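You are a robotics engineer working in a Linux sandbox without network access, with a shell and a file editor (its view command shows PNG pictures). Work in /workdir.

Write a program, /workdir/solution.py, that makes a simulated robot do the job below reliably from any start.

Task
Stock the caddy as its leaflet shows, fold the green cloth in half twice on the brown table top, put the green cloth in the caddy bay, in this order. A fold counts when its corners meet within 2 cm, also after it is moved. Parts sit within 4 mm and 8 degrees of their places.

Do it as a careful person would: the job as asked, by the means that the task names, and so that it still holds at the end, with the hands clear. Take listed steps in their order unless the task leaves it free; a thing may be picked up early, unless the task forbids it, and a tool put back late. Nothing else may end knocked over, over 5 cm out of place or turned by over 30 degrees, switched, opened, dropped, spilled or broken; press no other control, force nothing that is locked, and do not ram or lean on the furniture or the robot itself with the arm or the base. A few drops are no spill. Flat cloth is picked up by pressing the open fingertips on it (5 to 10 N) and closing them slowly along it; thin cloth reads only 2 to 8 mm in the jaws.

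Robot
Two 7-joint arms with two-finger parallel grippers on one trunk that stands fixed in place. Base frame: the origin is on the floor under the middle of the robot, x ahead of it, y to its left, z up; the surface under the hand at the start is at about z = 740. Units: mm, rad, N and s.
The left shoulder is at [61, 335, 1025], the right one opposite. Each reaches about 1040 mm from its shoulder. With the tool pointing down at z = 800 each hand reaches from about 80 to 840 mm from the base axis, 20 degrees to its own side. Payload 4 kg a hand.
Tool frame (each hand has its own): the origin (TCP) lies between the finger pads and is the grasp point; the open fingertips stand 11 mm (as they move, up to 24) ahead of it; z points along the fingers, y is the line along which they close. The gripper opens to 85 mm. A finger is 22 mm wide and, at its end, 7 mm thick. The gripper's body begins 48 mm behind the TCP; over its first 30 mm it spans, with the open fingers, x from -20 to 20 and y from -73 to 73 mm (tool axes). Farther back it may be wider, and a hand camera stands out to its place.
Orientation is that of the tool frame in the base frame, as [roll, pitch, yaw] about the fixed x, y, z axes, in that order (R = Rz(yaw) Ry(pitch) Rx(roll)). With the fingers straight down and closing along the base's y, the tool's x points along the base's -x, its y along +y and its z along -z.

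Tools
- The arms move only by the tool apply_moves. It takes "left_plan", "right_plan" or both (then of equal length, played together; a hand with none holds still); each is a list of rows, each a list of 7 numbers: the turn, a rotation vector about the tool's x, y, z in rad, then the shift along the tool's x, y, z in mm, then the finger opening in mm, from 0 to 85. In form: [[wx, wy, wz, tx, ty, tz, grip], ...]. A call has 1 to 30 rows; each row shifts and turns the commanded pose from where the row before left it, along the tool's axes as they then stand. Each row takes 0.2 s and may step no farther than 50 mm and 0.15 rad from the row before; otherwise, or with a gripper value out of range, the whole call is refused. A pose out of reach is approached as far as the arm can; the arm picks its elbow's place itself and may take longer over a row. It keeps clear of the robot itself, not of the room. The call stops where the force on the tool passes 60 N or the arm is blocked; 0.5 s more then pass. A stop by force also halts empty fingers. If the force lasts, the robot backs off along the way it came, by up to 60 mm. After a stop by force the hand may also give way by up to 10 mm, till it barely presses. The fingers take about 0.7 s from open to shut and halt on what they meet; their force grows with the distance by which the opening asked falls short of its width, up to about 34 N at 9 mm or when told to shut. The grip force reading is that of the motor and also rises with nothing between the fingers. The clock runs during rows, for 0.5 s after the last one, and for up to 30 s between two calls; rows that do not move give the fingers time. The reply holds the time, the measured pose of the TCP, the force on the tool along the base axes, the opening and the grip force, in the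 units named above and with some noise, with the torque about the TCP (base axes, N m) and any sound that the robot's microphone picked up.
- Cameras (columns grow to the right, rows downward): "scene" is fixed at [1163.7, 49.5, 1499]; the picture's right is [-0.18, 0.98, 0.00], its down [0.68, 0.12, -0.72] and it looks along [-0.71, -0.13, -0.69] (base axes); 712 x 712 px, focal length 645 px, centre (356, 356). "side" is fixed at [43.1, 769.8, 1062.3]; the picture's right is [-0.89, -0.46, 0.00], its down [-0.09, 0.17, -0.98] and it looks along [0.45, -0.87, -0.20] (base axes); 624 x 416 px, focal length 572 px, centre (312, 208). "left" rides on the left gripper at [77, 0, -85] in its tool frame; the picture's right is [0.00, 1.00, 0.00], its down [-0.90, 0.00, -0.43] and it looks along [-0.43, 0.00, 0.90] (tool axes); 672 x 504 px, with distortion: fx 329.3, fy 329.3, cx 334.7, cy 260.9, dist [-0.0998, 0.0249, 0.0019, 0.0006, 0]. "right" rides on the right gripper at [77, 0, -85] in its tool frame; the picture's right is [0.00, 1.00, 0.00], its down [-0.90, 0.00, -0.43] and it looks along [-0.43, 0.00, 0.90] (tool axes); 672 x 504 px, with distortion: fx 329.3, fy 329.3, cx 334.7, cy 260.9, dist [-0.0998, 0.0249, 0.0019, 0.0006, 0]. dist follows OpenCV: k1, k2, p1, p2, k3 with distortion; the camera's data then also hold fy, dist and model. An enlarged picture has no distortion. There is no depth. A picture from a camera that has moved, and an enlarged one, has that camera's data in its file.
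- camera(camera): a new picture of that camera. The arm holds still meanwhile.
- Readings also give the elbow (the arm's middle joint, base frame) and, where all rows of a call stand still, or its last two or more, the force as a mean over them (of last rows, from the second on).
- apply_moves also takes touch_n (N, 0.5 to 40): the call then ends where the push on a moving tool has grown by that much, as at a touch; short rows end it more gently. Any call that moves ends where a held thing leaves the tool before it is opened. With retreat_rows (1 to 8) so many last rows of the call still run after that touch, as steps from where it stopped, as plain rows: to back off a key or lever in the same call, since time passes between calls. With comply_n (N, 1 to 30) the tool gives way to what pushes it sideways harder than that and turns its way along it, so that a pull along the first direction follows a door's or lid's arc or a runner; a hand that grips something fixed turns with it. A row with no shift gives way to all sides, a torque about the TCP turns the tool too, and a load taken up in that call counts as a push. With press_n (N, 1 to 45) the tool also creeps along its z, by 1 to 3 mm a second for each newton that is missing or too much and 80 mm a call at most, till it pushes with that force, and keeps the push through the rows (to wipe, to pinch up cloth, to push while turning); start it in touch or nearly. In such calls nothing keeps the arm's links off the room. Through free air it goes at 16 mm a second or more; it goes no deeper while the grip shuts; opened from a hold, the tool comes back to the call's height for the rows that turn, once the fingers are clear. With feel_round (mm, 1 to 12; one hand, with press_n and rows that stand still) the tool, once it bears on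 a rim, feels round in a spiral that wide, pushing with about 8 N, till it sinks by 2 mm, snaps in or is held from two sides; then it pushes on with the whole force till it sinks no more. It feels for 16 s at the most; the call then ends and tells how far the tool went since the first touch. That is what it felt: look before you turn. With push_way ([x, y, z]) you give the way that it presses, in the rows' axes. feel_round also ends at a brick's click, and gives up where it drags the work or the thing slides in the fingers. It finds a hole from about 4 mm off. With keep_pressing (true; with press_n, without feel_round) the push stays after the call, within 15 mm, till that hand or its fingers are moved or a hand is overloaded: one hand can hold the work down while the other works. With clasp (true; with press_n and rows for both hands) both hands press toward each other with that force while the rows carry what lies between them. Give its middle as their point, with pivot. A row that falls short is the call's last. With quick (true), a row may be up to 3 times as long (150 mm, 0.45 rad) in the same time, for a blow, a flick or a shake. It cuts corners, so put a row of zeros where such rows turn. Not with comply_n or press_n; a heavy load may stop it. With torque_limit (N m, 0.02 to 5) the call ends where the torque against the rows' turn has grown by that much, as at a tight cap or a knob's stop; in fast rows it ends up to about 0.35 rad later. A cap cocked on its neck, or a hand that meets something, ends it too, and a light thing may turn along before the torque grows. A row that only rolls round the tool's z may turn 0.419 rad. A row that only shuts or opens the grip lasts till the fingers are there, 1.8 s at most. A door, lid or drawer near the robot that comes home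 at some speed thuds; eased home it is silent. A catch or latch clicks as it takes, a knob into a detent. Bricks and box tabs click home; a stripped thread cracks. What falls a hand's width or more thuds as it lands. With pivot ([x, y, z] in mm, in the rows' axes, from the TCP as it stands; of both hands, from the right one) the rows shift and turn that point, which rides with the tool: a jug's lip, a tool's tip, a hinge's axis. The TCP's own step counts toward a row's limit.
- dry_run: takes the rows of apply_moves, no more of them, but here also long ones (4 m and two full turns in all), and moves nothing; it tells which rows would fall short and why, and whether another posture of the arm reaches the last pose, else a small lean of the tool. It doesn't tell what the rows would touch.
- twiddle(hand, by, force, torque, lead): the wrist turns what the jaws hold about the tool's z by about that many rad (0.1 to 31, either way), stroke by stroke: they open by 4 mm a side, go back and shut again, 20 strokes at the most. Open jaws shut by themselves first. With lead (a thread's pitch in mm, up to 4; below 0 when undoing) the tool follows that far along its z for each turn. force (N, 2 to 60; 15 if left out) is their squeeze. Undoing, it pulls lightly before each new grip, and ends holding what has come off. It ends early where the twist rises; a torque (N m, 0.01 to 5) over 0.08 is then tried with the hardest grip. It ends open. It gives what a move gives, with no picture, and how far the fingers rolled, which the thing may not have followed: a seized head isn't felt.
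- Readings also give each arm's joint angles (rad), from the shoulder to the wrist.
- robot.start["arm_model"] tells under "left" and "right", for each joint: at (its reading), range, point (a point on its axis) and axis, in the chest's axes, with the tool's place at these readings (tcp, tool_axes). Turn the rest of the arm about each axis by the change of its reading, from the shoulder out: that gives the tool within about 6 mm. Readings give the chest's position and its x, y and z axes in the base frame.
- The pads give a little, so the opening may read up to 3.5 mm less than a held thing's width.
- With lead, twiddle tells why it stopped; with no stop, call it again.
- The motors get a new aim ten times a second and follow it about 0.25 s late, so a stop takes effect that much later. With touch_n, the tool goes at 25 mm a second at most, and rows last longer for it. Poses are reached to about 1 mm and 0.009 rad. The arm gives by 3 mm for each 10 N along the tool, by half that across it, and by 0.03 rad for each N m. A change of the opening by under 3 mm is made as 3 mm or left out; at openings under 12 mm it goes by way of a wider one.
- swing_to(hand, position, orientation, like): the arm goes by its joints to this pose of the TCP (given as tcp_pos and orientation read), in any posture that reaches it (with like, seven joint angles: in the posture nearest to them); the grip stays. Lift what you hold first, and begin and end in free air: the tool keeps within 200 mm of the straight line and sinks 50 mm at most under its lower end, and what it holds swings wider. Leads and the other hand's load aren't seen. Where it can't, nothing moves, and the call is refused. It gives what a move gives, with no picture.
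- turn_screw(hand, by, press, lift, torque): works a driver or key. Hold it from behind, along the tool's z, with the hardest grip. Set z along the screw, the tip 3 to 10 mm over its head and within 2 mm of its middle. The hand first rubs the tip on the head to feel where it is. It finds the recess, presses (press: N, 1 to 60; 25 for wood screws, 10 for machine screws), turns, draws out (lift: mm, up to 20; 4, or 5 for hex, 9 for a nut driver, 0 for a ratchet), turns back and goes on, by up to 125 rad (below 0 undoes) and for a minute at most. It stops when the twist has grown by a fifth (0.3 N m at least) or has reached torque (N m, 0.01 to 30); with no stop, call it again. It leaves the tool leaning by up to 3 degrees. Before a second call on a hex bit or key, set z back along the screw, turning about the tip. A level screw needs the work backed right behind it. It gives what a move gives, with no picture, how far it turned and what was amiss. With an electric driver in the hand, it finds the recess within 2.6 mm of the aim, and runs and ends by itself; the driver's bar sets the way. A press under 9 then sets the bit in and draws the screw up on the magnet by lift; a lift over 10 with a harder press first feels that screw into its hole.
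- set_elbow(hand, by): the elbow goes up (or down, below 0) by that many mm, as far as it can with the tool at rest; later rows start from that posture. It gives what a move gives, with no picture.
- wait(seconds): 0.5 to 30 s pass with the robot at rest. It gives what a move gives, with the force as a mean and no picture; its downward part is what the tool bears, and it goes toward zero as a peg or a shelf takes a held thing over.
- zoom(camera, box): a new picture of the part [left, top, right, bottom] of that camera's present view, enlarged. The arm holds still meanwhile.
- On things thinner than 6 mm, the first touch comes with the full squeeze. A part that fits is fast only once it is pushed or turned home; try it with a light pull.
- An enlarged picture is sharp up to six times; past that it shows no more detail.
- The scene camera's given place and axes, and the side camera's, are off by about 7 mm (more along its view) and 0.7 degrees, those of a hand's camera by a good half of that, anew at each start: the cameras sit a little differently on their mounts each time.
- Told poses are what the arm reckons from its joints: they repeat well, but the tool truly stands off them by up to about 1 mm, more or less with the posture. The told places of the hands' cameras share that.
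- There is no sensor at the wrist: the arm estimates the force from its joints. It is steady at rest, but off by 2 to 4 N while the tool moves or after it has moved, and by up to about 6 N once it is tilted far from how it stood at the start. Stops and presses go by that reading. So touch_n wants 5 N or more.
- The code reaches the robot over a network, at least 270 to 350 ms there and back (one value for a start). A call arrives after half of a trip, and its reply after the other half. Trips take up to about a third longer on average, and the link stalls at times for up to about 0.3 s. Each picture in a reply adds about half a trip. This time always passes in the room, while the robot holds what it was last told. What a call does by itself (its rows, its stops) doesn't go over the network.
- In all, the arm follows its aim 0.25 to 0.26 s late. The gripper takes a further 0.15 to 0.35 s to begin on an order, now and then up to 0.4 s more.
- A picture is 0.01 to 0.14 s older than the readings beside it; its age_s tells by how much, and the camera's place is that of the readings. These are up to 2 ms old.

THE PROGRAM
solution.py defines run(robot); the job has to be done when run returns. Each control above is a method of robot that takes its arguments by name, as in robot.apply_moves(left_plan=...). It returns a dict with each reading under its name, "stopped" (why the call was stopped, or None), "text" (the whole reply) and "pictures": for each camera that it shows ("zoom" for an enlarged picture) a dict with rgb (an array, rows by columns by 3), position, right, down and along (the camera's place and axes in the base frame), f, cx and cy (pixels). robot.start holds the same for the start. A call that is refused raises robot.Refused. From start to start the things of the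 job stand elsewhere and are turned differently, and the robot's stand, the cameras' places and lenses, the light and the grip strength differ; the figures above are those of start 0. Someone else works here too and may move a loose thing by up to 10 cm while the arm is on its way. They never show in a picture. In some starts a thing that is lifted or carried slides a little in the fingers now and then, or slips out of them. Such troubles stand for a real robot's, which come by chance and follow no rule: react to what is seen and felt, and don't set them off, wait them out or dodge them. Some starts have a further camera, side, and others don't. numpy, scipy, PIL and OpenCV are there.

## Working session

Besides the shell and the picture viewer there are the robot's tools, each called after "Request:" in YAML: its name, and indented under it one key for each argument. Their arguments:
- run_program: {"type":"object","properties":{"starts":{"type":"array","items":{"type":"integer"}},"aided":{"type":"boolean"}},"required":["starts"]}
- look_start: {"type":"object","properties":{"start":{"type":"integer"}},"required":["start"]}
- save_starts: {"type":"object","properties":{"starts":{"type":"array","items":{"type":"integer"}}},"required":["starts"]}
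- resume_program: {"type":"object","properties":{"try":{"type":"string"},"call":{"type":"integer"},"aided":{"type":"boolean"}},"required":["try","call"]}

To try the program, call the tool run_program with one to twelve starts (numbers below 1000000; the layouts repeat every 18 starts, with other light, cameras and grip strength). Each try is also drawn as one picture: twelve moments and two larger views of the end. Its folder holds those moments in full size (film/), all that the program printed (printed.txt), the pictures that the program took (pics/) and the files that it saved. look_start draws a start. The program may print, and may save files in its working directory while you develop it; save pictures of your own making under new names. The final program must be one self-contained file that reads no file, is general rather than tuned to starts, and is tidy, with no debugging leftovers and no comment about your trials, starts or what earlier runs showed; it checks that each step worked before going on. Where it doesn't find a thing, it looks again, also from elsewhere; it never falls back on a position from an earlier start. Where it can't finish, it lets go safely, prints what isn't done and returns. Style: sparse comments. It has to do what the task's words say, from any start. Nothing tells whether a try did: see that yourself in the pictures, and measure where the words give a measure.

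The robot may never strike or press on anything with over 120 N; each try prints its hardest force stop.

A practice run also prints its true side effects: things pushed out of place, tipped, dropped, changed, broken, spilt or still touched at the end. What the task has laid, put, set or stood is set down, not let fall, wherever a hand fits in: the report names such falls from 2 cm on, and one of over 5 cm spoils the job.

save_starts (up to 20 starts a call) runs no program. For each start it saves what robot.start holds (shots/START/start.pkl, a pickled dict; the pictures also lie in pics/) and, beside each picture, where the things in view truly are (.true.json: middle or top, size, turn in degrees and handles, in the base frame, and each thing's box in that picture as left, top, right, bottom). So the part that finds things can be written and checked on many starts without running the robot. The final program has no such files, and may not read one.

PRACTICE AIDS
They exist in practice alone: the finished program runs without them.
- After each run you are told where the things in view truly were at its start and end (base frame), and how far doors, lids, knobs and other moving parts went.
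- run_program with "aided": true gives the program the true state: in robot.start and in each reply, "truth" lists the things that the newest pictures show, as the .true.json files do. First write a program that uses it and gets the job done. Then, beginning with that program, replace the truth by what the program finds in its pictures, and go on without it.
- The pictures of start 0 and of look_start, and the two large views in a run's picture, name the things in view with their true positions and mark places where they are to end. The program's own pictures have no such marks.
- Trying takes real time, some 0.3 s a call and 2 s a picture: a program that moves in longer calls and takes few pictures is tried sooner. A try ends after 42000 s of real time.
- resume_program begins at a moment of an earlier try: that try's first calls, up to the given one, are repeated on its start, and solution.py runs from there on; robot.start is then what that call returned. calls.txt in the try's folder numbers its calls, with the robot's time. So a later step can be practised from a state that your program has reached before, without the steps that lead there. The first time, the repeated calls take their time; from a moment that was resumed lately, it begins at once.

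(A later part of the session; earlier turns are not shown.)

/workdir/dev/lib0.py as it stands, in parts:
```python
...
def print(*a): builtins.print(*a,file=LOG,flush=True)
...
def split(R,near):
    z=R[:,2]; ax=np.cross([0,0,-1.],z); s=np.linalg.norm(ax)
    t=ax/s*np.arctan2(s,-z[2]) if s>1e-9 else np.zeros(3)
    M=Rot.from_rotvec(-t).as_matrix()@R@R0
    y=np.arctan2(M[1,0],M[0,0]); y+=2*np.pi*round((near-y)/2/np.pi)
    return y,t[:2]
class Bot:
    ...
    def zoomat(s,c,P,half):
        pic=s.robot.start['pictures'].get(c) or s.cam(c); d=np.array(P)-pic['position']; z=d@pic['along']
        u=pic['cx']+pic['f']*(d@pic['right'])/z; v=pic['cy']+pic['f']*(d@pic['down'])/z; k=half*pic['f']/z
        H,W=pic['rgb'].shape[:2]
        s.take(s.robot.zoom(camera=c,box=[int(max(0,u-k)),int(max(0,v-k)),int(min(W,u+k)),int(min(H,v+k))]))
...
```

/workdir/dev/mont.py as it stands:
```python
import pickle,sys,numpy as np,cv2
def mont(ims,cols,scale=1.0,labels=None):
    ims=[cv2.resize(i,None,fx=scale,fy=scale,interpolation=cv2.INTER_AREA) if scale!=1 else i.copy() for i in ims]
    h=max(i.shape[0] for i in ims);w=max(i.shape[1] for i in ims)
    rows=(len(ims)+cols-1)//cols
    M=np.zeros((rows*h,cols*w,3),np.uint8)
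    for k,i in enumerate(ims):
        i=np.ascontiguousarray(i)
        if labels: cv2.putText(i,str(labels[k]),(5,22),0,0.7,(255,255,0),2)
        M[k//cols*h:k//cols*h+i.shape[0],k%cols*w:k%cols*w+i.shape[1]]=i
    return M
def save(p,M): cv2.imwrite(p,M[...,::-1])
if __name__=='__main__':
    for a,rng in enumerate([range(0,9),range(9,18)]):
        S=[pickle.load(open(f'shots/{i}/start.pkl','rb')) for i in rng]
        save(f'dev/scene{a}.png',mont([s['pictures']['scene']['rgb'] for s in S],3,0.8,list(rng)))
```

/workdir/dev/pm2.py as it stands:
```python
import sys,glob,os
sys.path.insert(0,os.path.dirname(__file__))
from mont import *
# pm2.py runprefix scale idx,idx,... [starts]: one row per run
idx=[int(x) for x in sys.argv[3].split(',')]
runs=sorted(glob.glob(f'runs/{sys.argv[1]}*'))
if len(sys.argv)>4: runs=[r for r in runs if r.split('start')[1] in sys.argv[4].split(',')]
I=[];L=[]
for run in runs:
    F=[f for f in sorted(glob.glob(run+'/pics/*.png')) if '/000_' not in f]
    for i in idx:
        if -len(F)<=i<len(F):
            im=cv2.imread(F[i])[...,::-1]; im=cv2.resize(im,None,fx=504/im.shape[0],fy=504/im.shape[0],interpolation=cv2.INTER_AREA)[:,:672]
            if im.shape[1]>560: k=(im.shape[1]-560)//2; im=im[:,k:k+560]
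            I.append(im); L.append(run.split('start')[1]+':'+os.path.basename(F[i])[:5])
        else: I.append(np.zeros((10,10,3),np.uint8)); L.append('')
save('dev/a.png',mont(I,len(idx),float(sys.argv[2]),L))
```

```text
truly, at the end (base frame, mm): blue caddy middle [527.0, -367.0, 773.0], turned -89.0 degrees; filler tub middle [631.0, -197.0, 761.0], turned 122.0 degrees; roller sleeve middle [479.0, -162.0, 778.0], turned -133.0 degrees; stain bottle middle [405.0, -229.0, 773.0], turned -40.0 degrees; green cloth middle [551.0, -363.0, 758.0], its own corners [[679.0, -338.0, 775.0], [548.0, -281.0, 747.0], [510.0, -306.0, 749.0], [679.0, -443.0, 772.0]], 32% lying open; brown table top top [680.0, 175.0, 740.0], turned -90.0 degrees; caddy bay top [562.0, -367.0, 746.0], turned -89.0 degrees; white mailer front wall middle [404.0, 520.0, 741.0], turned to 0.0 degrees (shut 90.0, open 0.0); white mailer middle [490.0, 520.0, 741.0], turned -90.0 degrees; white mailer right front ear middle [405.0, 410.0, 741.0], turned to -0.0 degrees (shut 90.0, open 0.0); white mailer right outer wall middle [490.0, 402.0, 741.0], turned to -0.0 degrees (shut 90.0, open 0.0); white mailer left outer wall middle [490.0, 638.0, 741.0], turned to -0.0 degrees (shut 90.0, open 0.0); white mailer back wall middle [576.0, 520.0, 741.0], turned to -0.0 degrees (shut 90.0, open 0.0); white mailer right inner wall middle [490.0, 337.0, 741.0], turned to 0.0 degrees (shut 90.0, open 0.0); white mailer left inner wall middle [490.0, 703.0, 741.0], turned to 0.0 degrees (shut 90.0, open 0.0); white mailer right back ear middle [575.0, 410.0, 741.0], turned to 0.0 degrees (shut 90.0, open 0.0)
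truly, parts that move: white mailer right inner wall turns from 90 (shut) to 0 (open) degrees: 0 at the start, 0 to 0 on the way, 0 at the end; white mailer right wall top turns from 90 (shut) to 0 (open) degrees: 0 at the start, 0 to 0 on the way, 0 at the end; white mailer right back ear turns from 90 (shut) to 0 (open) degrees: 0 at the start, 0 to 0 on the way, 0 at the end; white mailer right outer wall turns from 90 (shut) to 0 (open) degrees: -0 at the start, -0 to -0 on the way, -0 at the end; white mailer right lid wing turns from 90 (shut) to 0 (open) degrees: 0 at the start, 0 to 0 on the way, 0 at the end; white mailer right front ear turns from 90 (shut) to 0 (open) degrees: -0 at the start, -0 to -0 on the way, -0 at the end; white mailer back wall turns from 90 (shut) to 0 (open) degrees: -0 at the start, -0 to -0 on the way, -0 at the end; white mailer lid turns from 90 (shut) to 0 (open) degrees: -0 at the start, -0 to -0 on the way, -0 at the end

start 2: the program ran to its end; ended at 122 s after 44 calls; force stops 0; side effects: none; picture: runs/010_start2/film.png
truly, at the start (base frame, mm): blue caddy middle [559.0, -338.0, 773.0], turned 87.0 degrees; filler tub middle [486.0, -115.0, 761.0], turned -24.0 degrees; roller sleeve middle [725.0, -141.0, 778.0], turned 81.0 degrees; stain bottle middle [561.0, -146.0, 773.0], turned -150.0 degrees; green cloth middle [531.0, 128.0, 741.0], its own corners [[332.0, -22.0, 741.0], [630.0, -87.0, 741.0], [716.0, 267.0, 741.0], [418.0, 332.0, 741.0]], 100% lying open; brown table top top [680.0, 225.0, 740.0], turned -90.0 degrees; caddy bay top [524.0, -336.0, 746.0], turned 87.0 degrees
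truly, at the end (base frame, mm): blue caddy middle [568.0, -339.0, 773.0], turned 87.0 degrees; filler tub middle [486.0, -115.0, 761.0], turned -24.0 degrees; roller sleeve middle [725.0, -141.0, 778.0], turned 81.0 degrees; stain bottle middle [561.0, -146.0, 773.0], turned -150.0 degrees; green cloth middle [516.0, -326.0, 756.0], its own corners [[636.0, -261.0, 747.0], [534.0, -325.0, 763.0], [442.0, -267.0, 775.0], [620.0, -270.0, 747.0]], 28% lying open; brown table top top [680.0, 225.0, 740.0], turned -90.0 degrees; caddy bay top [533.0, -337.0, 746.0], turned 87.0 degrees; white mailer front wall middle [404.0, 570.0, 741.0], turned to 0.0 degrees (shut 90.0, open 0.0); white mailer right front ear middle [405.0, 460.0, 741.0], turned to -0.0 degrees (shut 90.0, open 0.0); white mailer middle [490.0, 570.0, 741.0], turned -90.0 degrees; white mailer right outer wall middle [490.0, 452.0, 741.0], turned to -0.0 degrees (shut 90.0, open 0.0); white mailer right wall top middle [490.0, 419.0, 741.0], turned to 0.0 degrees (shut 90.0, open 0.0); white mailer left front ear middle [405.0, 680.0, 741.0], turned to -0.0 degrees (shut 90.0, open 0.0); white mailer right inner wall middle [490.0, 387.0, 741.0], turned to 0.0 degrees (shut 90.0, open 0.0); white mailer back wall middle [576.0, 570.0, 741.0], turned to -0.0 degrees (shut 90.0, open 0.0); white mailer right back ear middle [574.0, 460.0, 741.0], turned to 0.0 degrees (shut 90.0, open 0.0)
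truly, parts that move: white mailer right inner wall turns from 90 (shut) to 0 (open) degrees: 0 at the start, 0 to 0 on the way, 0 at the end; white mailer right wall top turns from 90 (shut) to 0 (open) degrees: 0 at the start, 0 to 0 on the way, 0 at the end; white mailer right back ear turns from 90 (shut) to 0 (open) degrees: 0 at the start, 0 to 0 on the way, 0 at the end; white mailer right outer wall turns from 90 (shut) to 0 (open) degrees: -0 at the start, -0 to -0 on the way, -0 at the end; white mailer right lid wing turns from 90 (shut) to 0 (open) degrees: 0 at the start, 0 to 0 on the way, 0 at the end; white mailer right front ear turns from 90 (shut) to 0 (open) degrees: -0 at the start, -0 to -0 on the way, -0 at the end; white mailer back wall turns from 90 (shut) to 0 (open) degrees: -0 at the start, -0 to -0 on the way, -0 at the end; white mailer lid turns from 90 (shut) to 0 (open) degrees: -0 at the start, -0 to -0 on the way, -0 at the end

start 3: the program ran to its end; ended at 127 s after 44 calls; force stops 0; side effects: none; picture: runs/010_start3/film.png
truly, at the start (base frame, mm): blue caddy middle [586.0, -272.0, 773.0], turned 98.0 degrees; filler tub middle [480.0, -79.0, 761.0], turned -69.0 degrees; roller sleeve middle [788.0, -63.0, 778.0], turned -115.0 degrees; stain bottle middle [580.0, -102.0, 773.0], turned 115.0 degrees; green cloth middle [553.0, 152.0, 741.0], its own corners [[400.0, -44.0, 741.0], [705.0, -30.0, 741.0], [697.0, 334.0, 741.0], [393.0, 321.0, 741.0]], 100% lying open; brown table top top [730.0, 275.0, 740.0], turned -90.0 degrees; caddy bay top [551.0, -276.0, 746.0], turned 98.0 degrees; white mailer right inner wall middle [540.0, 437.0, 741.0], turned to 0.0 degrees (shut 90.0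, open 0.0); white mailer right wall top middle [540.0, 469.0, 741.0], turned to 0.0 degrees (shut 90.0, open 0.0); white mailer right outer wall middle [540.0, 502.0, 741.0], turned to -0.0 degrees (shut 90.0, open 0.0); white mailer right front ear middle [455.0, 510.0, 741.0], turned to -0.0 degrees (shut 90.0, open 0.0)
truly, at the end (base frame, mm): blue caddy middle [586.0, -272.0, 773.0], turned 98.0 degrees; filler tub middle [480.0, -79.0, 761.0], turned -69.0 degrees; roller sleeve middle [788.0, -63.0, 778.0], turned -115.0 degrees; stain bottle middle [580.0, -102.0, 773.0], turned 115.0 degrees; green cloth middle [566.0, -272.0, 756.0], its own corners [[662.0, -194.0, 747.0], [646.0, -187.0, 757.0], [474.0, -254.0, 756.0], [652.0, -201.0, 747.0]], 29% lying open; brown table top top [730.0, 275.0, 740.0], turned -90.0 degrees; caddy bay top [551.0, -276.0, 746.0], turned 98.0 degrees; white mailer right front ear middle [455.0, 510.0, 741.0], turned to -0.0 degrees (shut 90.0, open 0.0); white mailer front wall middle [454.0, 620.0, 741.0], turned to 0.0 degrees (shut 90.0, open 0.0); white mailer right outer wall middle [540.0, 502.0, 741.0], turned to -0.0 degrees (shut 90.0, open 0.0); white mailer right wall top middle [540.0, 469.0, 741.0], turned to 0.0 degrees (shut 90.0, open 0.0); white mailer right inner wall middle [540.0, 437.0, 741.0], turned to 0.0 degrees (shut 90.0, open 0.0); white mailer middle [540.0, 620.0, 741.0], turned -90.0 degrees; white mailer right back ear middle [624.0, 510.0, 741.0], turned to 0.0 degrees (shut 90.0, open 0.0); white mailer back wall middle [626.0, 620.0, 741.0], turned to -0.0 degrees (shut 90.0, open 0.0); white mailer right lid wing middle [711.0, 522.0, 741.0], turned to 0.0 degrees (shut 90.0, open 0.0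)
truly, parts that move: white mailer right inner wall turns from 90 (shut) to 0 (open) degrees: 0 at the start, 0 to 0 on the way, 0 at the end; white mailer right wall top turns from 90 (shut) to 0 (open) degrees: 0 at the start, 0 to 0 on the way, 0 at the end; white mailer right outer wall turns from 90 (shut) to 0 (open) degrees: -0 at the start, -0 to -0 on the way, -0 at the end; white mailer right front ear turns from 90 (shut) to 0 (open) degrees: -0 at the start, -0 to -0 on the way, -0 at the end; white mailer right back ear turns from 90 (shut) to 0 (open) degrees: 0 at the start, 0 to 0 on the way, 0 at the end; white mailer right lid wing turns from 90 (shut) to 0 (open) degrees: 0 at the start, 0 to 0 on the way, 0 at the end; white mailer back wall turns from 90 (shut) to 0 (open) degrees: -0 at the start, -0 to -0 on the way, -0 at the end; white mailer front wall turns from 90 (shut) to 0 (open) degrees: 0 at the start, 0 to 0 on the way, 0 at the end

start 9: the program ran to its end; ended at 122 s after 44 calls; force stops 0; side effects: none; picture: runs/010_start9/film.png
truly, at the start (base frame, mm): blue caddy middle [604.0, -321.0, 773.0], turned -92.0 degrees; filler tub middle [782.0, -122.0, 761.0], turned 38.0 degrees; roller sleeve middle [479.0, -118.0, 778.0], turned 3.0 degrees; stain bottle middle [594.0, -117.0, 773.0], turned 131.0 degrees; green cloth middle [594.0, 123.0, 741.0], its own corners [[485.0, -100.0, 741.0], [780.0, -24.0, 741.0], [697.0, 331.0, 741.0], [402.0, 255.0, 741.0]], 100% lying open; brown table top top [730.0, 225.0, 740.0], turned -90.0 degrees; caddy bay top [639.0, -322.0, 746.0], turned -92.0 degrees; white mailer right inner wall middle [540.0, 387.0, 741.0], turned to 0.0 degrees (shut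 90.0, open 0.0); white mailer right wall top middle [540.0, 419.0, 741.0], turned to 0.0 degrees (shut 90.0, open 0.0)
truly, at the end (base frame, mm): blue caddy middle [604.0, -321.0, 773.0], turned -92.0 degrees; filler tub middle [782.0, -122.0, 761.0], turned 38.0 degrees; roller sleeve middle [479.0, -118.0, 778.0], turned 3.0 degrees; stain bottle middle [594.0, -117.0, 773.0], turned 131.0 degrees; green cloth middle [635.0, -322.0, 757.0], its own corners [[537.0, -375.0, 747.0], [561.0, -401.0, 747.0], [558.0, -376.0, 747.0], [566.0, -384.0, 757.0]], 25% lying open; brown table top top [730.0, 225.0, 740.0], turned -90.0 degrees; caddy bay top [639.0, -322.0, 746.0], turned -92.0 degrees; white mailer front wall middle [454.0, 570.0, 741.0], turned to 0.0 degrees (shut 90.0, open 0.0); white mailer right front ear middle [455.0, 460.0, 741.0], turned to -0.0 degrees (shut 90.0, open 0.0); white mailer middle [540.0, 570.0, 741.0], turned -90.0 degrees; white mailer right outer wall middle [540.0, 452.0, 741.0], turned to -0.0 degrees (shut 90.0, open 0.0); white mailer left front ear middle [455.0, 680.0, 741.0], turned to -0.0 degrees (shut 90.0, open 0.0); white mailer right wall top middle [540.0, 419.0, 741.0], turned to 0.0 degrees (shut 90.0, open 0.0); white mailer right inner wall middle [540.0, 387.0, 741.0], turned to 0.0 degrees (shut 90.0, open 0.0); white mailer left outer wall middle [540.0, 688.0, 741.0], turned to -0.0 degrees (shut 90.0, open 0.0); white mailer back wall middle [626.0, 570.0, 741.0], turned to -0.0 degrees (shut 90.0, open 0.0)
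truly, parts that move: white mailer right inner wall turns from 90 (shut) to 0 (open) degrees: 0 at the start, 0 to 0 on the way, 0 at the end; white mailer right wall top turns from 90 (shut) to 0 (open) degrees: 0 at the start, 0 to 0 on the way, 0 at the end; white mailer right outer wall turns from 90 (shut) to 0 (open) degrees: -0 at the start, -0 to -0 on the way, -0 at the end; white mailer right back ear turns from 90 (shut) to 0 (open) degrees: 0 at the start, 0 to 0 on the way, 0 at the end; white mailer right front ear turns from 90 (shut) to 0 (open) degrees: -0 at the start, -0 to -0 on the way, -0 at the end; white mailer right lid wing turns from 90 (shut) to 0 (open) degrees: 0 at the start, 0 to 0 on the way, 0 at the end; white mailer back wall turns from 90 (shut) to 0 (open) degrees: -0 at the start, -0 to -0 on the way, -0 at the end; white mailer front wall turns from 90 (shut) to 0 (open) degrees: 0 at the start, 0 to 0 on the way, 0 at the end

start 12: the program ran to its end; ended at 126 s after 44 calls; force stops 0; side effects: none; picture: runs/010_start12/film.png
truly, at the start (base frame, mm): blue caddy middle [587.0, -319.0, 773.0], turned -94.0 degrees; filler tub middle [425.0, -130.0, 761.0], turned 13.0 degrees; roller sleeve middle [685.0, -116.0, 778.0], turned 152.0 degrees; stain bottle middle [605.0, -159.0, 773.0], turned -123.0 degrees; green cloth middle [539.0, 150.0, 741.0], its own corners [[426.0, -71.0, 741.0], [722.0, 0.0, 741.0], [646.0, 356.0, 741.0], [349.0, 286.0, 741.0]], 100% lying open; brown table top top [680.0, 225.0, 740.0], turned -90.0 degrees; caddy bay top [622.0, -321.0, 746.0], turned -94.0 degrees; white mailer right inner wall middle [490.0, 387.0, 741.0], turned to 0.0 degrees (shut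 90.0, open 0.0); white mailer right wall top middle [490.0, 419.0, 741.0], turned to 0.0 degrees (shut 90.0, open 0.0); leaflet middle [903.0, -122.0, 873.0], turned -94.0 degrees
truly, at the end (base frame, mm): blue caddy middle [587.0, -319.0, 773.0], turned -94.0 degrees; filler tub middle [425.0, -130.0, 761.0], turned 13.0 degrees; roller sleeve middle [685.0, -116.0, 778.0], turned 152.0 degrees; stain bottle middle [605.0, -159.0, 773.0], turned -123.0 degrees; green cloth middle [631.0, -323.0, 756.0], its own corners [[558.0, -394.0, 747.0], [598.0, -391.0, 787.0], [545.0, -364.0, 747.0], [556.0, -364.0, 752.0]], 26% lying open; brown table top top [680.0, 225.0, 740.0], turned -90.0 degrees; caddy bay top [622.0, -321.0, 746.0], turned -94.0 degrees; white mailer front wall middle [404.0, 570.0, 741.0], turned to 0.0 degrees (shut 90.0, open 0.0); white mailer right front ear middle [405.0, 460.0, 741.0], turned to -0.0 degrees (shut 90.0, open 0.0); white mailer middle [490.0, 570.0, 741.0], turned -90.0 degrees; white mailer right outer wall middle [490.0, 452.0, 741.0], turned to -0.0 degrees (shut 90.0, open 0.0); white mailer right wall top middle [490.0, 419.0, 741.0], turned to 0.0 degrees (shut 90.0, open 0.0); white mailer left front ear middle [405.0, 680.0, 741.0], turned to -0.0 degrees (shut 90.0, open 0.0); white mailer right inner wall middle [490.0, 387.0, 741.0], turned to 0.0 degrees (shut 90.0, open 0.0); white mailer back wall middle [576.0, 570.0, 741.0], turned to -0.0 degrees (shut 90.0, open 0.0); white mailer right back ear middle [574.0, 460.0, 741.0], turned to 0.0 degrees (shut 90.0, open 0.0)
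truly, parts that move: white mailer right inner wall turns from 90 (shut) to 0 (open) degrees: 0 at the start, 0 to 0 on the way, 0 at the end; white mailer right wall top turns from 90 (shut) to 0 (open) degrees: 0 at the start, 0 to 0 on the way, 0 at the end; white mailer right outer wall turns from 90 (shut) to 0 (open) degrees: -0 at the start, -0 to -0 on the way, -0 at the end; white mailer right back ear turns from 90 (shut) to 0 (open) degrees: 0 at the start, 0 to 0 on the way, 0 at the end; white mailer right front ear turns from 90 (shut) to 0 (open) degrees: -0 at the start, -0 to -0 on the way, -0 at the end; white mailer right lid wing turns from 90 (shut) to 0 (open) degrees: 0 at the start, 0 to 0 on the way, 0 at the end; white mailer back wall turns from 90 (shut) to 0 (open) degrees: -0 at the start, -0 to -0 on the way, -0 at the end; white mailer front wall turns from 90 (shut) to 0 (open) degrees: 0 at the start, 0 to 0 on the way, 0 at the end

start 8: the program ran to its end; ended at 113 s after 43 calls; force stops 0; side effects: none; picture: runs/010_start8/film.png
truly, at the start (base frame, mm): blue caddy middle [556.0, -333.0, 773.0], turned -90.0 degrees; filler tub middle [455.0, -171.0, 761.0], turned -71.0 degrees; roller sleeve middle [569.0, -161.0, 778.0], turned -18.0 degrees; stain bottle middle [690.0, -115.0, 773.0], turned -45.0 degrees; green cloth middle [534.0, 130.0, 741.0], its own corners [[397.0, -77.0, 741.0], [700.0, -40.0, 741.0], [664.0, 323.0, 741.0], [361.0, 286.0, 741.0]], 100% lying open; brown table top top [680.0, 225.0, 740.0], turned -90.0 degrees; caddy bay top [591.0, -334.0, 746.0], turned -90.0 degrees; white mailer right inner wall middle [490.0, 387.0, 741.0], turned to 0.0 degrees (shut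 90.0, open 0.0)
truly, at the end (base frame, mm): blue caddy middle [556.0, -333.0, 773.0], turned -90.0 degrees; filler tub middle [455.0, -171.0, 761.0], turned -71.0 degrees; roller sleeve middle [569.0, -161.0, 778.0], turned -18.0 degrees; stain bottle middle [690.0, -115.0, 773.0], turned -45.0 degrees; green cloth middle [598.0, -334.0, 752.0], its own corners [[646.0, -427.0, 759.0], [673.0, -398.0, 765.0], [677.0, -427.0, 750.0], [691.0, -400.0, 748.0]], 30% lying open; brown table top top [680.0, 225.0, 740.0], turned -90.0 degrees; caddy bay top [591.0, -334.0, 746.0], turned -90.0 degrees; white mailer front wall middle [404.0, 570.0, 741.0], turned to 0.0 degrees (shut 90.0, open 0.0); white mailer right front ear middle [405.0, 460.0, 741.0], turned to -0.0 degrees (shut 90.0, open 0.0); white mailer middle [490.0, 570.0, 741.0], turned -90.0 degrees; white mailer right outer wall middle [490.0, 452.0, 741.0], turned to -0.0 degrees (shut 90.0, open 0.0); white mailer right wall top middle [490.0, 419.0, 741.0], turned to 0.0 degrees (shut 90.0, open 0.0); white mailer left front ear middle [405.0, 680.0, 741.0], turned to -0.0 degrees (shut 90.0, open 0.0); white mailer right inner wall middle [490.0, 387.0, 741.0], turned to 0.0 degrees (shut 90.0, open 0.0); white mailer back wall middle [576.0, 570.0, 741.0], turned to -0.0 degrees (shut 90.0, open 0.0); white mailer right back ear middle [575.0, 460.0, 741.0], turned to 0.0 degrees (shut 90.0, open 0.0)
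truly, parts that move: white mailer right inner wall turns from 90 (shut) to 0 (open) degrees: 0 at the start, 0 to 0 on the way, 0 at the end; white mailer right wall top turns from 90 (shut) to 0 (open) degrees: 0 at the start, 0 to 0 on the way, 0 at the end; white mailer right outer wall turns from 90 (shut) to 0 (open) degrees: -0 at the start, -0 to -0 on the way, -0 at the end; white mailer right back ear turns from 90 (shut) to 0 (open) degrees: 0 at the start, 0 to 0 on the way, 0 at the end; white mailer right front ear turns from 90 (shut) to 0 (open) degrees: -0 at the start, -0 to -0 on the way, -0 at the end; white mailer right lid wing turns from 90 (shut) to 0 (open) degrees: 0 at the start, 0 to 0 on the way, 0 at the end; white mailer back wall turns from 90 (shut) to 0 (open) degrees: -0 at the start, -0 to -0 on the way, -0 at the end; white mailer front wall turns from 90 (shut) to 0 (open) degrees: 0 at the start, 0 to 0 on the way, 0 at the end

start 10: the program ran to its end; ended at 117 s after 43 calls; force stops 0; side effects: none; picture: runs/010_start10/film.png
truly, at the start (base frame, mm): blue caddy middle [553.0, -318.0, 773.0], turned -89.0 degrees; filler tub middle [372.0, -129.0, 761.0], turned 5.0 degrees; roller sleeve middle [582.0, -113.0, 778.0], turned -75.0 degrees; stain bottle middle [433.0, -138.0, 773.0], turned -106.0 degrees; green cloth middle [544.0, 156.0, 741.0], its own corners [[371.0, -24.0, 741.0], [676.0, -41.0, 741.0], [705.0, 323.0, 741.0], [400.0, 340.0, 741.0]], 100% lying open; brown table top top [680.0, 225.0, 740.0], turned -90.0 degrees; caddy bay top [588.0, -318.0, 746.0], turned -89.0 degrees
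truly, at the end (base frame, mm): blue caddy middle [553.0, -318.0, 773.0], turned -89.0 degrees; filler tub middle [372.0, -129.0, 761.0], turned 5.0 degrees; roller sleeve middle [582.0, -113.0, 778.0], turned -75.0 degrees; stain bottle middle [433.0, -138.0, 773.0], turned -106.0 degrees; green cloth middle [583.0, -317.0, 754.0], its own corners [[630.0, -409.0, 760.0], [664.0, -379.0, 752.0], [647.0, -409.0, 763.0], [679.0, -380.0, 747.0]], 28% lying open; brown table top top [680.0, 225.0, 740.0], turned -90.0 degrees; caddy bay top [588.0, -318.0, 746.0], turned -89.0 degrees; white mailer front wall middle [404.0, 570.0, 741.0], turned to 0.0 degrees (shut 90.0, open 0.0); white mailer right front ear middle [405.0, 460.0, 741.0], turned to -0.0 degrees (shut 90.0, open 0.0); white mailer middle [490.0, 570.0, 741.0], turned -90.0 degrees; white mailer right outer wall middle [490.0, 452.0, 741.0], turned to -0.0 degrees (shut 90.0, open 0.0); white mailer right wall top middle [490.0, 419.0, 741.0], turned to 0.0 degrees (shut 90.0, open 0.0); white mailer left front ear middle [405.0, 680.0, 741.0], turned to -0.0 degrees (shut 90.0, open 0.0); white mailer right inner wall middle [490.0, 387.0, 741.0], turned to 0.0 degrees (shut 90.0, open 0.0); white mailer back wall middle [576.0, 570.0, 741.0], turned to -0.0 degrees (shut 90.0, open 0.0); white mailer right back ear middle [574.0, 460.0, 741.0], turned to 0.0 degrees (shut 90.0, open 0.0)
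truly, parts that move: white mailer right inner wall turns from 90 (shut) to 0 (open) degrees: 0 at the start, 0 to 0 on the way, 0 at the end; white mailer right wall top turns from 90 (shut) to 0 (open) degrees: 0 at the start, 0 to 0 on the way, 0 at the end; white mailer right back ear turns from 90 (shut) to 0 (open) degrees: 0 at the start, 0 to 0 on the way, 0 at the end; white mailer right outer wall turns from 90 (shut) to 0 (open) degrees: -0 at the start, -0 to -0 on the way, -0 at the end; white mailer right lid wing turns from 90 (shut) to 0 (open) degrees: 0 at the start, 0 to 0 on the way, 0 at the end; white mailer right front ear turns from 90 (shut) to 0 (open) degrees: -0 at the start, -0 to -0 on the way, -0 at the end; white mailer back wall turns from 90 (shut) to 0 (open) degrees: -0 at the start, -0 to -0 on the way, -0 at the end; white mailer lid turns from 90 (shut) to 0 (open) degrees: -0 at the start, -0 to -0 on the way, -0 at the end

start 11: the program ran to its end; ended at 117 s after 43 calls; force stops 0; side effects: none; picture: runs/010_start11/film.png
truly, at the start (base frame, mm): blue caddy middle [550.0, -361.0, 773.0], turned -89.0 degrees; filler tub middle [467.0, -205.0, 761.0], turned -88.0 degrees; roller sleeve middle [606.0, -198.0, 778.0], turned -101.0 degrees; stain bottle middle [400.0, -214.0, 773.0], turned 140.0 degrees; green cloth middle [550.0, 95.0, 741.0], its own corners [[424.0, -119.0, 741.0], [724.0, -66.0, 741.0], [670.0, 294.0, 741.0], [369.0, 242.0, 741.0]], 100% lying open; brown table top top [680.0, 175.0, 740.0], turned -90.0 degrees; caddy bay top [585.0, -360.0, 746.0], turned -89.0 degrees
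truly, at the end (base frame, mm): blue caddy middle [550.0, -361.0, 773.0], turned -89.0 degrees; filler tub middle [467.0, -205.0, 761.0], turned -88.0 degrees; roller sleeve middle [606.0, -198.0, 778.0], turned -101.0 degrees; stain bottle middle [400.0, -214.0, 773.0], turned 140.0 degrees; green cloth middle [590.0, -352.0, 752.0], its own corners [[646.0, -452.0, 748.0], [675.0, -422.0, 752.0], [707.0, -393.0, 754.0], [682.0, -415.0, 749.0]], 32% lying open; brown table top top [680.0, 175.0, 740.0], turned -90.0 degrees; caddy bay top [585.0, -360.0, 746.0], turned -89.0 degrees; white mailer front wall middle [404.0, 520.0, 741.0], turned to 0.0 degrees (shut 90.0, open 0.0); white mailer middle [490.0, 520.0, 741.0], turned -90.0 degrees; white mailer left front ear middle [405.0, 630.0, 741.0], turned to -0.0 degrees (shut 90.0, open 0.0); white mailer right front ear middle [405.0, 410.0, 741.0], turned to -0.0 degrees (shut 90.0, open 0.0); white mailer left outer wall middle [490.0, 638.0, 741.0], turned to -0.0 degrees (shut 90.0, open 0.0); white mailer right outer wall middle [490.0, 402.0, 741.0], turned to -0.0 degrees (shut 90.0, open 0.0); white mailer left wall top middle [490.0, 671.0, 741.0], turned to 0.0 degrees (shut 90.0, open 0.0); white mailer back wall middle [576.0, 520.0, 741.0], turned to -0.0 degrees (shut 90.0, open 0.0); white mailer right wall top middle [490.0, 369.0, 741.0], turned to 0.0 degrees (shut 90.0, open 0.0)
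truly, parts that move: white mailer right inner wall turns from 90 (shut) to 0 (open) degrees: 0 at the start, 0 to 0 on the way, 0 at the end; white mailer right wall top turns from 90 (shut) to 0 (open) degrees: 0 at the start, 0 to 0 on the way, 0 at the end; white mailer right outer wall turns from 90 (shut) to 0 (open) degrees: -0 at the start, -0 to -0 on the way, -0 at the end; white mailer right back ear turns from 90 (shut) to 0 (open) degrees: 0 at the start, 0 to 0 on the way, 0 at the end; white mailer right front ear turns from 90 (shut) to 0 (open) degrees: -0 at the start, -0 to -0 on the way, -0 at the end; white mailer right lid wing turns from 90 (shut) to 0 (open) degrees: 0 at the start, 0 to 0 on the way, 0 at the end; white mailer back wall turns from 90 (shut) to 0 (open) degrees: -0 at the start, -0 to -0 on the way, -0 at the end; white mailer front wall turns from 90 (shut) to 0 (open) degrees: 0 at the start, 0 to 0 on the way, 0 at the end

start 13: the program ran to its end; ended at 116 s after 43 calls; force stops 0; side effects: none; picture: runs/010_start13/film.png
truly, at the start (base frame, mm): blue caddy middle [600.0, -366.0, 773.0], turned -93.0 degrees; filler tub middle [566.0, -213.0, 761.0], turned -97.0 degrees; roller sleeve middle [642.0, -174.0, 778.0], turned 138.0 degrees; stain bottle middle [476.0, -199.0, 773.0], turned 135.0 degrees; green cloth middle [586.0, 109.0, 741.0], its own corners [[454.0, -102.0, 741.0], [756.0, -57.0, 741.0], [711.0, 305.0, 741.0], [409.0, 260.0, 741.0]], 100% lying open; brown table top top [730.0, 175.0, 740.0], turned -90.0 degrees; caddy bay top [635.0, -368.0, 746.0], turned -93.0 degrees
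truly, at the end (base frame, mm): blue caddy middle [600.0, -366.0, 773.0], turned -93.0 degrees; filler tub middle [566.0, -213.0, 761.0], turned -97.0 degrees; roller sleeve middle [642.0, -174.0, 778.0], turned 138.0 degrees; stain bottle middle [476.0, -199.0, 773.0], turned 135.0 degrees; green cloth middle [658.0, -354.0, 758.0], its own corners [[642.0, -427.0, 747.0], [760.0, -344.0, 787.0], [785.0, -336.0, 758.0], [767.0, -376.0, 776.0]], 28% lying open; brown table top top [730.0, 175.0, 740.0], turned -90.0 degrees; caddy bay top [635.0, -368.0, 746.0], turned -93.0 degrees; white mailer front wall middle [454.0, 520.0, 741.0], turned to 0.0 degrees (shut 90.0, open 0.0); white mailer right front ear middle [455.0, 410.0, 741.0], turned to -0.0 degrees (shut 90.0, open 0.0); white mailer middle [540.0, 520.0, 741.0], turned -90.0 degrees; white mailer right outer wall middle [540.0, 402.0, 741.0], turned to -0.0 degrees (shut 90.0, open 0.0); white mailer left outer wall middle [540.0, 638.0, 741.0], turned to -0.0 degrees (shut 90.0, open 0.0); white mailer right wall top middle [540.0, 369.0, 741.0], turned to 0.0 degrees (shut 90.0, open 0.0); white mailer back wall middle [626.0, 520.0, 741.0], turned to -0.0 degrees (shut 90.0, open 0.0); white mailer right inner wall middle [540.0, 337.0, 741.0], turned to 0.0 degrees (shut 90.0, open 0.0); white mailer right back ear middle [625.0, 410.0, 741.0], turned to 0.0 degrees (shut 90.0, open 0.0)
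truly, parts that move: white mailer right inner wall turns from 90 (shut) to 0 (open) degrees: 0 at the start, 0 to 0 on the way, 0 at the end; white mailer right wall top turns from 90 (shut) to 0 (open) degrees: 0 at the start, 0 to 0 on the way, 0 at the end; white mailer right outer wall turns from 90 (shut) to 0 (open) degrees: -0 at the start, -0 to -0 on the way, -0 at the end; white mailer right back ear turns from 90 (shut) to 0 (open) degrees: 0 at the start, 0 to 0 on the way, 0 at the end; white mailer right front ear turns from 90 (shut) to 0 (open) degrees: -0 at the start, -0 to -0 on the way, -0 at the end; white mailer right lid wing turns from 90 (shut) to 0 (open) degrees: 0 at the start, 0 to 0 on the way, 0 at the end; white mailer back wall turns from 90 (shut) to 0 (open) degrees: -0 at the start, -0 to -0 on the way, -0 at the end; white mailer front wall turns from 90 (shut) to 0 (open) degrees: 0 at the start, 0 to 0 on the way, 0 at the end
```

```bash
cd /workdir; cat > dev/lg.py <<'E'
import sys,glob,re,ast,numpy as np
# compact log view: corner 0 absolute, the others relative to it when close; max gap
tags=sys.argv[2].split(',') if len(sys.argv)>2 else None
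for r in sorted(glob.glob(f'runs/{sys.argv[1]}*'),key=lambda s:int(s.split('start')[1])):
    if len(sys.argv)>3 and r.split('start')[1] not in sys.argv[3].split(','): continue
    L=open(r+'/log.txt').read().splitlines()
    print('==',r.split('start')[1],*[l[4:] for l in L if l.startswith('VAR')],'w:',*[l.split(' w ')[1].split()[0] for l in L if l.startswith('pinch ')])
    for l in L:
        m=re.match(r'(\w+) (\[\[.*\]\]) \[(.*?)\] (\S+) (\S+)',l)
        if m and (not tags or m[1] in tags):
            C=np.array(ast.literal_eval(m[2])); G=list(map(int,m[3].split()))
            if m[1]=='fold1': print('  fold1',*(C[1]-C[0])[:2],'/',*(C[2]-C[3])[:2]); continue
            z=C[:,2].min(); C[:,2]-=z; C[:,:2]-=np.median(C[:,:2],0).astype(int)
            print('  ',m[1],' '.join(','.join(map(str,c if c[2]>6 else c[:2])) for c in C),'| max',max(G))
        elif l.startswith(('STOP','  off','ERR')): print('  ',l[:70])
E
python3 dev/lg.py 010 fold1,fold2,regrasp,bay
```

```text
== 0 lift 70 0 0.2 crease w: 1.9 2.7 4.2 4.9 6.8
  fold1 1 11 / -1 8
   fold2 3,-17 12,22 -10,-1 -3,1 | max 40
   regrasp 3,-17 14,22 -9,0 -2,1 | max 41
   bay 16,0 -24,13 5,-14 -4,-1 | max 42
   regrasp 16,0 -23,15 5,-14 -4,0 | max 42
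   bay 17,-5 -13,-4 4,5 -4,3 | max 30
== 2 lift 70 0 0.2 open w: 2.0 2.8 4.0 4.4 4.4
  fold1 1 12 / -1 9
   fold2 5,-8 18,24 -5,0 -5,1 | max 35
   regrasp 1,-4,22 24,21,13 0,-1 -13,2 | max 43
   bay 59,10 -44,-56,15 -107,1 44,-1 | max 166
   regrasp 50,4,21 -40,-42,25 -104,9 40,-4 | max 155
   bay 59,7 -43,-57,16 -135,1,28 43,-2 | max 196
== 3 lift 70 0 0.6 open w: 4.0 2.9 4.0 4.4 4.4
  fold1 1 10 / -1 8
   fold2 -2,-27 3,11 7,6 -2,-6 | max 39
   regrasp -3,1,13 3,26,31 10,0 -15,-6,13 | max 41
   bay 35,-2 -7,8 -136,-48,15 8,1 | max 178
   regrasp 16,-1 -9,19,19 -130,-36,14 10,0 | max 150
   bay 13,3 -3,10,10 -175,-57,9 3,-4 | max 198
== 4 lift 70 0 0.6 crease w: 2.5 2.5 3.6 2.9 4.0
  fold1 2 11 / -1 9
   fold2 -2,-8 12,16 -3,-1 2,2 | max 28
   regrasp -2,-7 12,18 -3,-1 2,2 | max 29
   bay -5,2 -22,3 12,-2 5,-16 | max 35
   regrasp -3,3 -21,6 11,-4 3,-16 | max 34
   bay 0,-6 -15,5 12,17 1,-10 | max 30
== 6 lift 60 0 0.6 crease w: 1.9 2.8 7.8 2.5 3.1
  fold1 1 10 / 0 8
   fold2 -35,6 25,-7 43,-6 -24,49 | max 87
   regrasp -36,5 25,-5 43,-5 -25,52 | max 89
   bay 84,-76 -6,48,8 6,57,7 -66,-49 | max 154
   regrasp 96,-84 -5,47,8 5,56 -68,-47 | max 168
   bay 75,-101,8 -16,29 -13,27 13,-27,10 | max 159
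== 8 conv 40 60 0.6 crease w: 2.0 2.3 4.0 3.6 3.6
  fold1 1 10 / -1 7
   fold2 -6,-9,27 -25,-7 6,16 7,8 | max 39
   regrasp -5,-9,27 -26,-8 6,16 7,9 | max 40
   bay -23,-6,9 4,25,18 0,-4 1,4 | max 42
   regrasp -24,-5,9 3,25,18 0,-4 1,4 | max 41
   bay -29,-14,11 -2,15,17 2,-14 16,13 | max 54
== 9 lift 60 0 0.4 open w: 2.4 2.9 2.9 6.0 4.8
  fold1 1 10 / -1 8
   fold2 0,-22 1,1 8,8 0,-1 | max 31
   regrasp -5,-12 7,9,35 2,2,7 -2,-1 | max 43
   bay -11,6 1,-16,10 4,1 0,-1 | max 27
   regrasp -13,8 4,-21,23 2,-3 -2,3,10 | max 39
   bay -22,5 2,-21 -1,4 7,-4,10 | max 35
== 10 conv 45 76 0.6 crease w: 2.8 2.8 6.8 10.8 6.4
  fold1 2 12 / 0 8
   fold2 -7,2,8 -4,2 5,-2 5,-10 | max 19
   regrasp -5,3,7 -4,2 5,-2 5,-10 | max 18
   bay -17,-2 10,41,8 4,-2 -4,1 | max 51
   regrasp -15,-3 13,40,8 4,-2 -3,1 | max 51
   bay -25,-15,13 9,15 -8,-15,16 24,14 | max 58
== 11 conv 45 68 0.8 crease w: 2.3 2.6 9.6 10.9 6.3
  fold1 1 10 / -1 8
   fold2 -3,-3,21 -9,9,7 3,4 5,-5 | max 23
   regrasp -2,1,15 -8,7 3,0 4,-8 | max 20
   bay -28,-37 11,7 12,37,25 -11,-8 | max 88
   regrasp -27,-38 11,7,7 10,37,27 -10,-8 | max 88
   bay -32,-34 -3,-4 29,25 4,3 | max 85
== 12 lift 70 0 0.4 open w: 3.6 2.8 3.6 6.8 7.2
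  fold1 2 7 / 9 35
   fold2 11,-10 16,24 -11,0 -24,0 | max 47
   regrasp 12,-5,25 20,21,33 -12,-18 -19,5,9 | max 60
   bay -19,-23 83,32,8 2,-10 -2,9 | max 116
   regrasp -4,-22,17 58,6,18 -7,-6 4,9,8 | max 69
   bay 1,-17 41,-14,40 -12,13 -1,13 | max 72
== 13 conv 40 76 0.8 crease w: 2.2 3.0 4.1 3.0 8.5
  fold1 1 9 / -2 7
   fold2 3,-128 -41,-36 0,44 1,36 | max 172
   regrasp -2,-128 -39,-37 2,44 4,37 | max 172
   bay -119,-32 1,14 5,19 -1,-14,13 | max 134
   regrasp -120,-27 2,14,7 6,18 -2,-14,13 | max 134
   bay -121,-67 -3,16,40 22,24,11 4,-16,29 | max 170
== 17 lift 70 0 0.4 crease w: 2.4 3.2 4.0 7.6 3.2
  fold1 3 12 / 0 8
   fold2 -7,-32 3,10 14,14 -3,-10 | max 51
   regrasp -9,-31 4,10 14,14 -4,-9 | max 51
   bay 84,-48 -15,54 10,47 -10,-90,7 | max 144
   regrasp 80,-42 -12,49 13,42 -12,-97 | max 146
   bay 66,-16,28 -65,41 -103,16 66,-121,25 | max 219
```

```bash
cd /workdir; grep -hE "^(pinched|top|down)" runs/010_start{0,3,4,9}/log.txt | cut -c1-100; python3 dev/pm2.py 010 0.55 0,1,2,3,5 0,4,10,11
```

```text
pinched [[532, -54, 741], [538, -26, 743], [534, 272, 743], [536, 266, 743]] [ 29   6 320 298 326 29
top [[532, -23, 746], [525, -40, 781], [519, 16, 750], [531, -2, 758]] [40 23 24 64 41 45] 945.0 0.0
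down [[541, 27, 741], [549, 68, 744], [528, 43, 741], [535, 45, 741]] [42  7 19 33 21 27] 779.0 0.27
pinched [[583, -21, 741], [587, 8, 743], [587, 301, 744], [587, 298, 743]] [ 29   3 319 293 322 290]
top [[575, 1, 743], [573, 4, 777], [583, 47, 763], [583, 24, 759]] [34 23 29 46 51 29] 946.0 0.1 t 6
down [[578, 51, 741], [583, 90, 746], [587, 84, 741], [579, 72, 741]] [40 14 21  9 34 19] 779.0 0.28
pinched [[522, -71, 741], [526, -54, 742], [538, 250, 743], [540, 241, 743]] [ 17   9 313 304 321 29
top [[513, -44, 753], [528, -51, 778], [514, -26, 750], [522, -36, 758]] [30 15 13 40 18 26] 946.0 0
down [[526, 16, 742], [540, 39, 744], [525, 22, 741], [530, 25, 742]] [27  6 10 23  6 17] 789.0 0.27
pinched [[579, -56, 741], [578, -33, 743], [587, 275, 743], [588, 268, 743]] [ 23   7 324 308 331 30
top [[552, -46, 750], [554, -42, 773], [576, 0, 763], [569, -6, 761]] [23  9 45 48 53 41] 951.0 0.09
down [[566, 27, 741], [567, 52, 746], [574, 57, 741], [566, 48, 741]] [26 12 21 10 31  6] 774.0 0.26
```

View /workdir/dev/a.png

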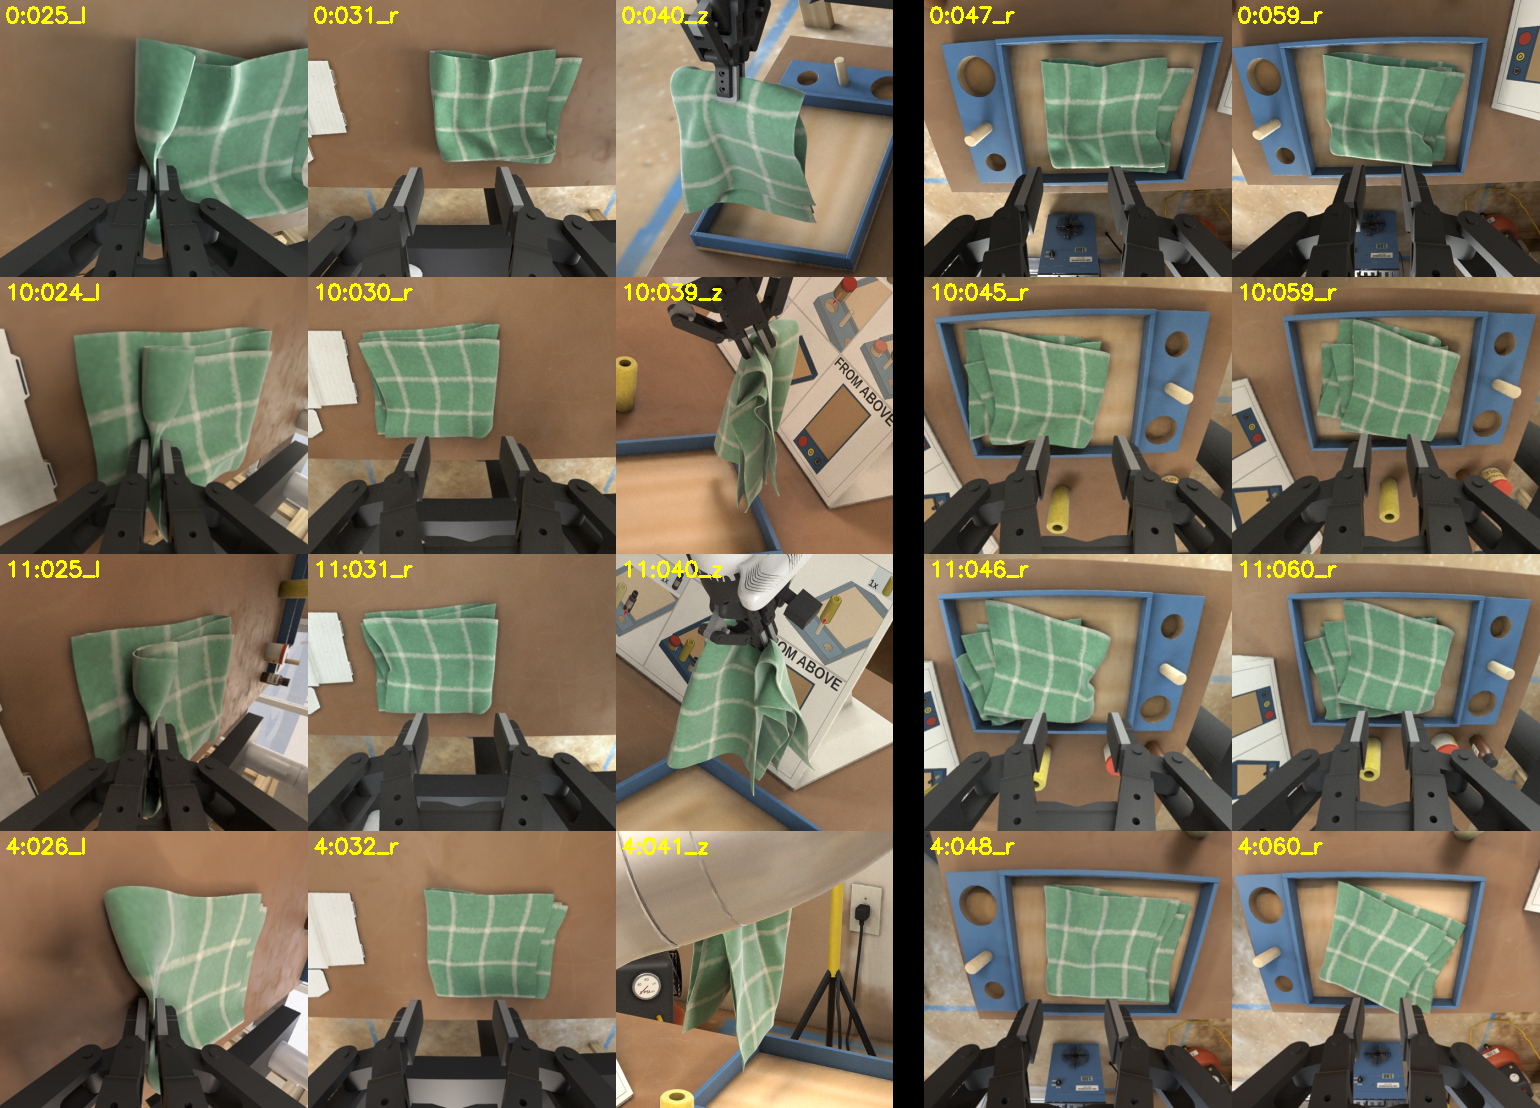

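```bash
cd /workdir
cat > dev/geo.py <<'E'
import json,cv2,numpy as np,sys,glob
sys.path.insert(0,'dev')
def load(f):
    j=json.load(open(f[:-4]+'.json')); p={k:(np.array(v) if isinstance(v,list) else v) for k,v in j.items()}
    p['rgb']=cv2.imread(f)[...,::-1].copy(); return p
def project(pic,P):
    d=np.asarray(P,float)-pic['position']; z=d@pic['along']; x=d@pic['right']/z; y=d@pic['down']/z
    if 'dist' in pic:
        k1,k2,p1,p2,k3=pic['dist']; r=np.minimum(x*x+y*y,4); f=1+r*(k1+r*k2)
        x,y=x*f+2*p1*x*y+p2*(r+2*x*x),y*f+p1*(r+2*y*y)+2*p2*x*y
    return np.stack([pic['cx']+pic['f']*x,pic['cy']+pic['f']*y],-1)
E
python3 - <<'E'
import sys; sys.path.insert(0,'dev')
from geo import *
out=[]
for f,c,yaw in [('runs/010_start0/pics/047_right.png',(570,-308),-90),('shots/0/pics/000_right.png',(570,-308),-90),('runs/010_start10/pics/045_right.png',(553,-318),-89)]:
    p=load(f); a=np.radians(yaw+90); ex=np.array([np.cos(a),np.sin(a)]); ey=np.array([-ex[1],ex[0]])
    s=2.5; u=np.arange(-180,-40,1/s); v=np.arange(115,-115,-1/s); U,V=np.meshgrid(u,v)
    P=np.dstack([c[0]+U*ex[0]+V*ey[0],c[1]+U*ex[1]+V*ey[1],U*0+770]); uv=project(p,P).astype(np.float32)
    im=cv2.remap(p['rgb'],uv[...,0]-.5,uv[...,1]-.5,cv2.INTER_CUBIC)
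    for x in range(-180,-40,20): cv2.line(im,(int((x+180)*s),0),(int((x+180)*s),8),(255,255,0)); cv2.putText(im,str(x),(int((x+180)*s),20),0,.35,(255,255,0))
    for y in range(-100,101,20): cv2.line(im,(0,int((115-y)*s)),(8,int((115-y)*s)),(255,255,0)); cv2.putText(im,str(y),(10,int((115-y)*s)),0,.35,(255,255,0))
    out.append(im); print(p['position'])
cv2.imwrite('dev/a.png',np.hstack(out)[...,::-1])
E
ls runs/002_start16/pics | head -40 | tr '\n' ' '; ls pics | head
```

```text
[ 566.2 -231.5  994.6]
[ 444.  -349.3 1095.3]
[ 548.9 -396.2  994.9]
000_left.json 000_left.png 000_right.json 000_right.png 000_scene.json 000_scene.png 000_side.json 000_side.png 001_zoom.json 001_zoom.png 002_zoom.json 002_zoom.png 003_zoom.json 003_zoom.png 004_zoom.json 004_zoom.png 005_zoom.json 005_zoom.png 006_zoom.json 006_zoom.png 011_right.json 011_right.png 
```

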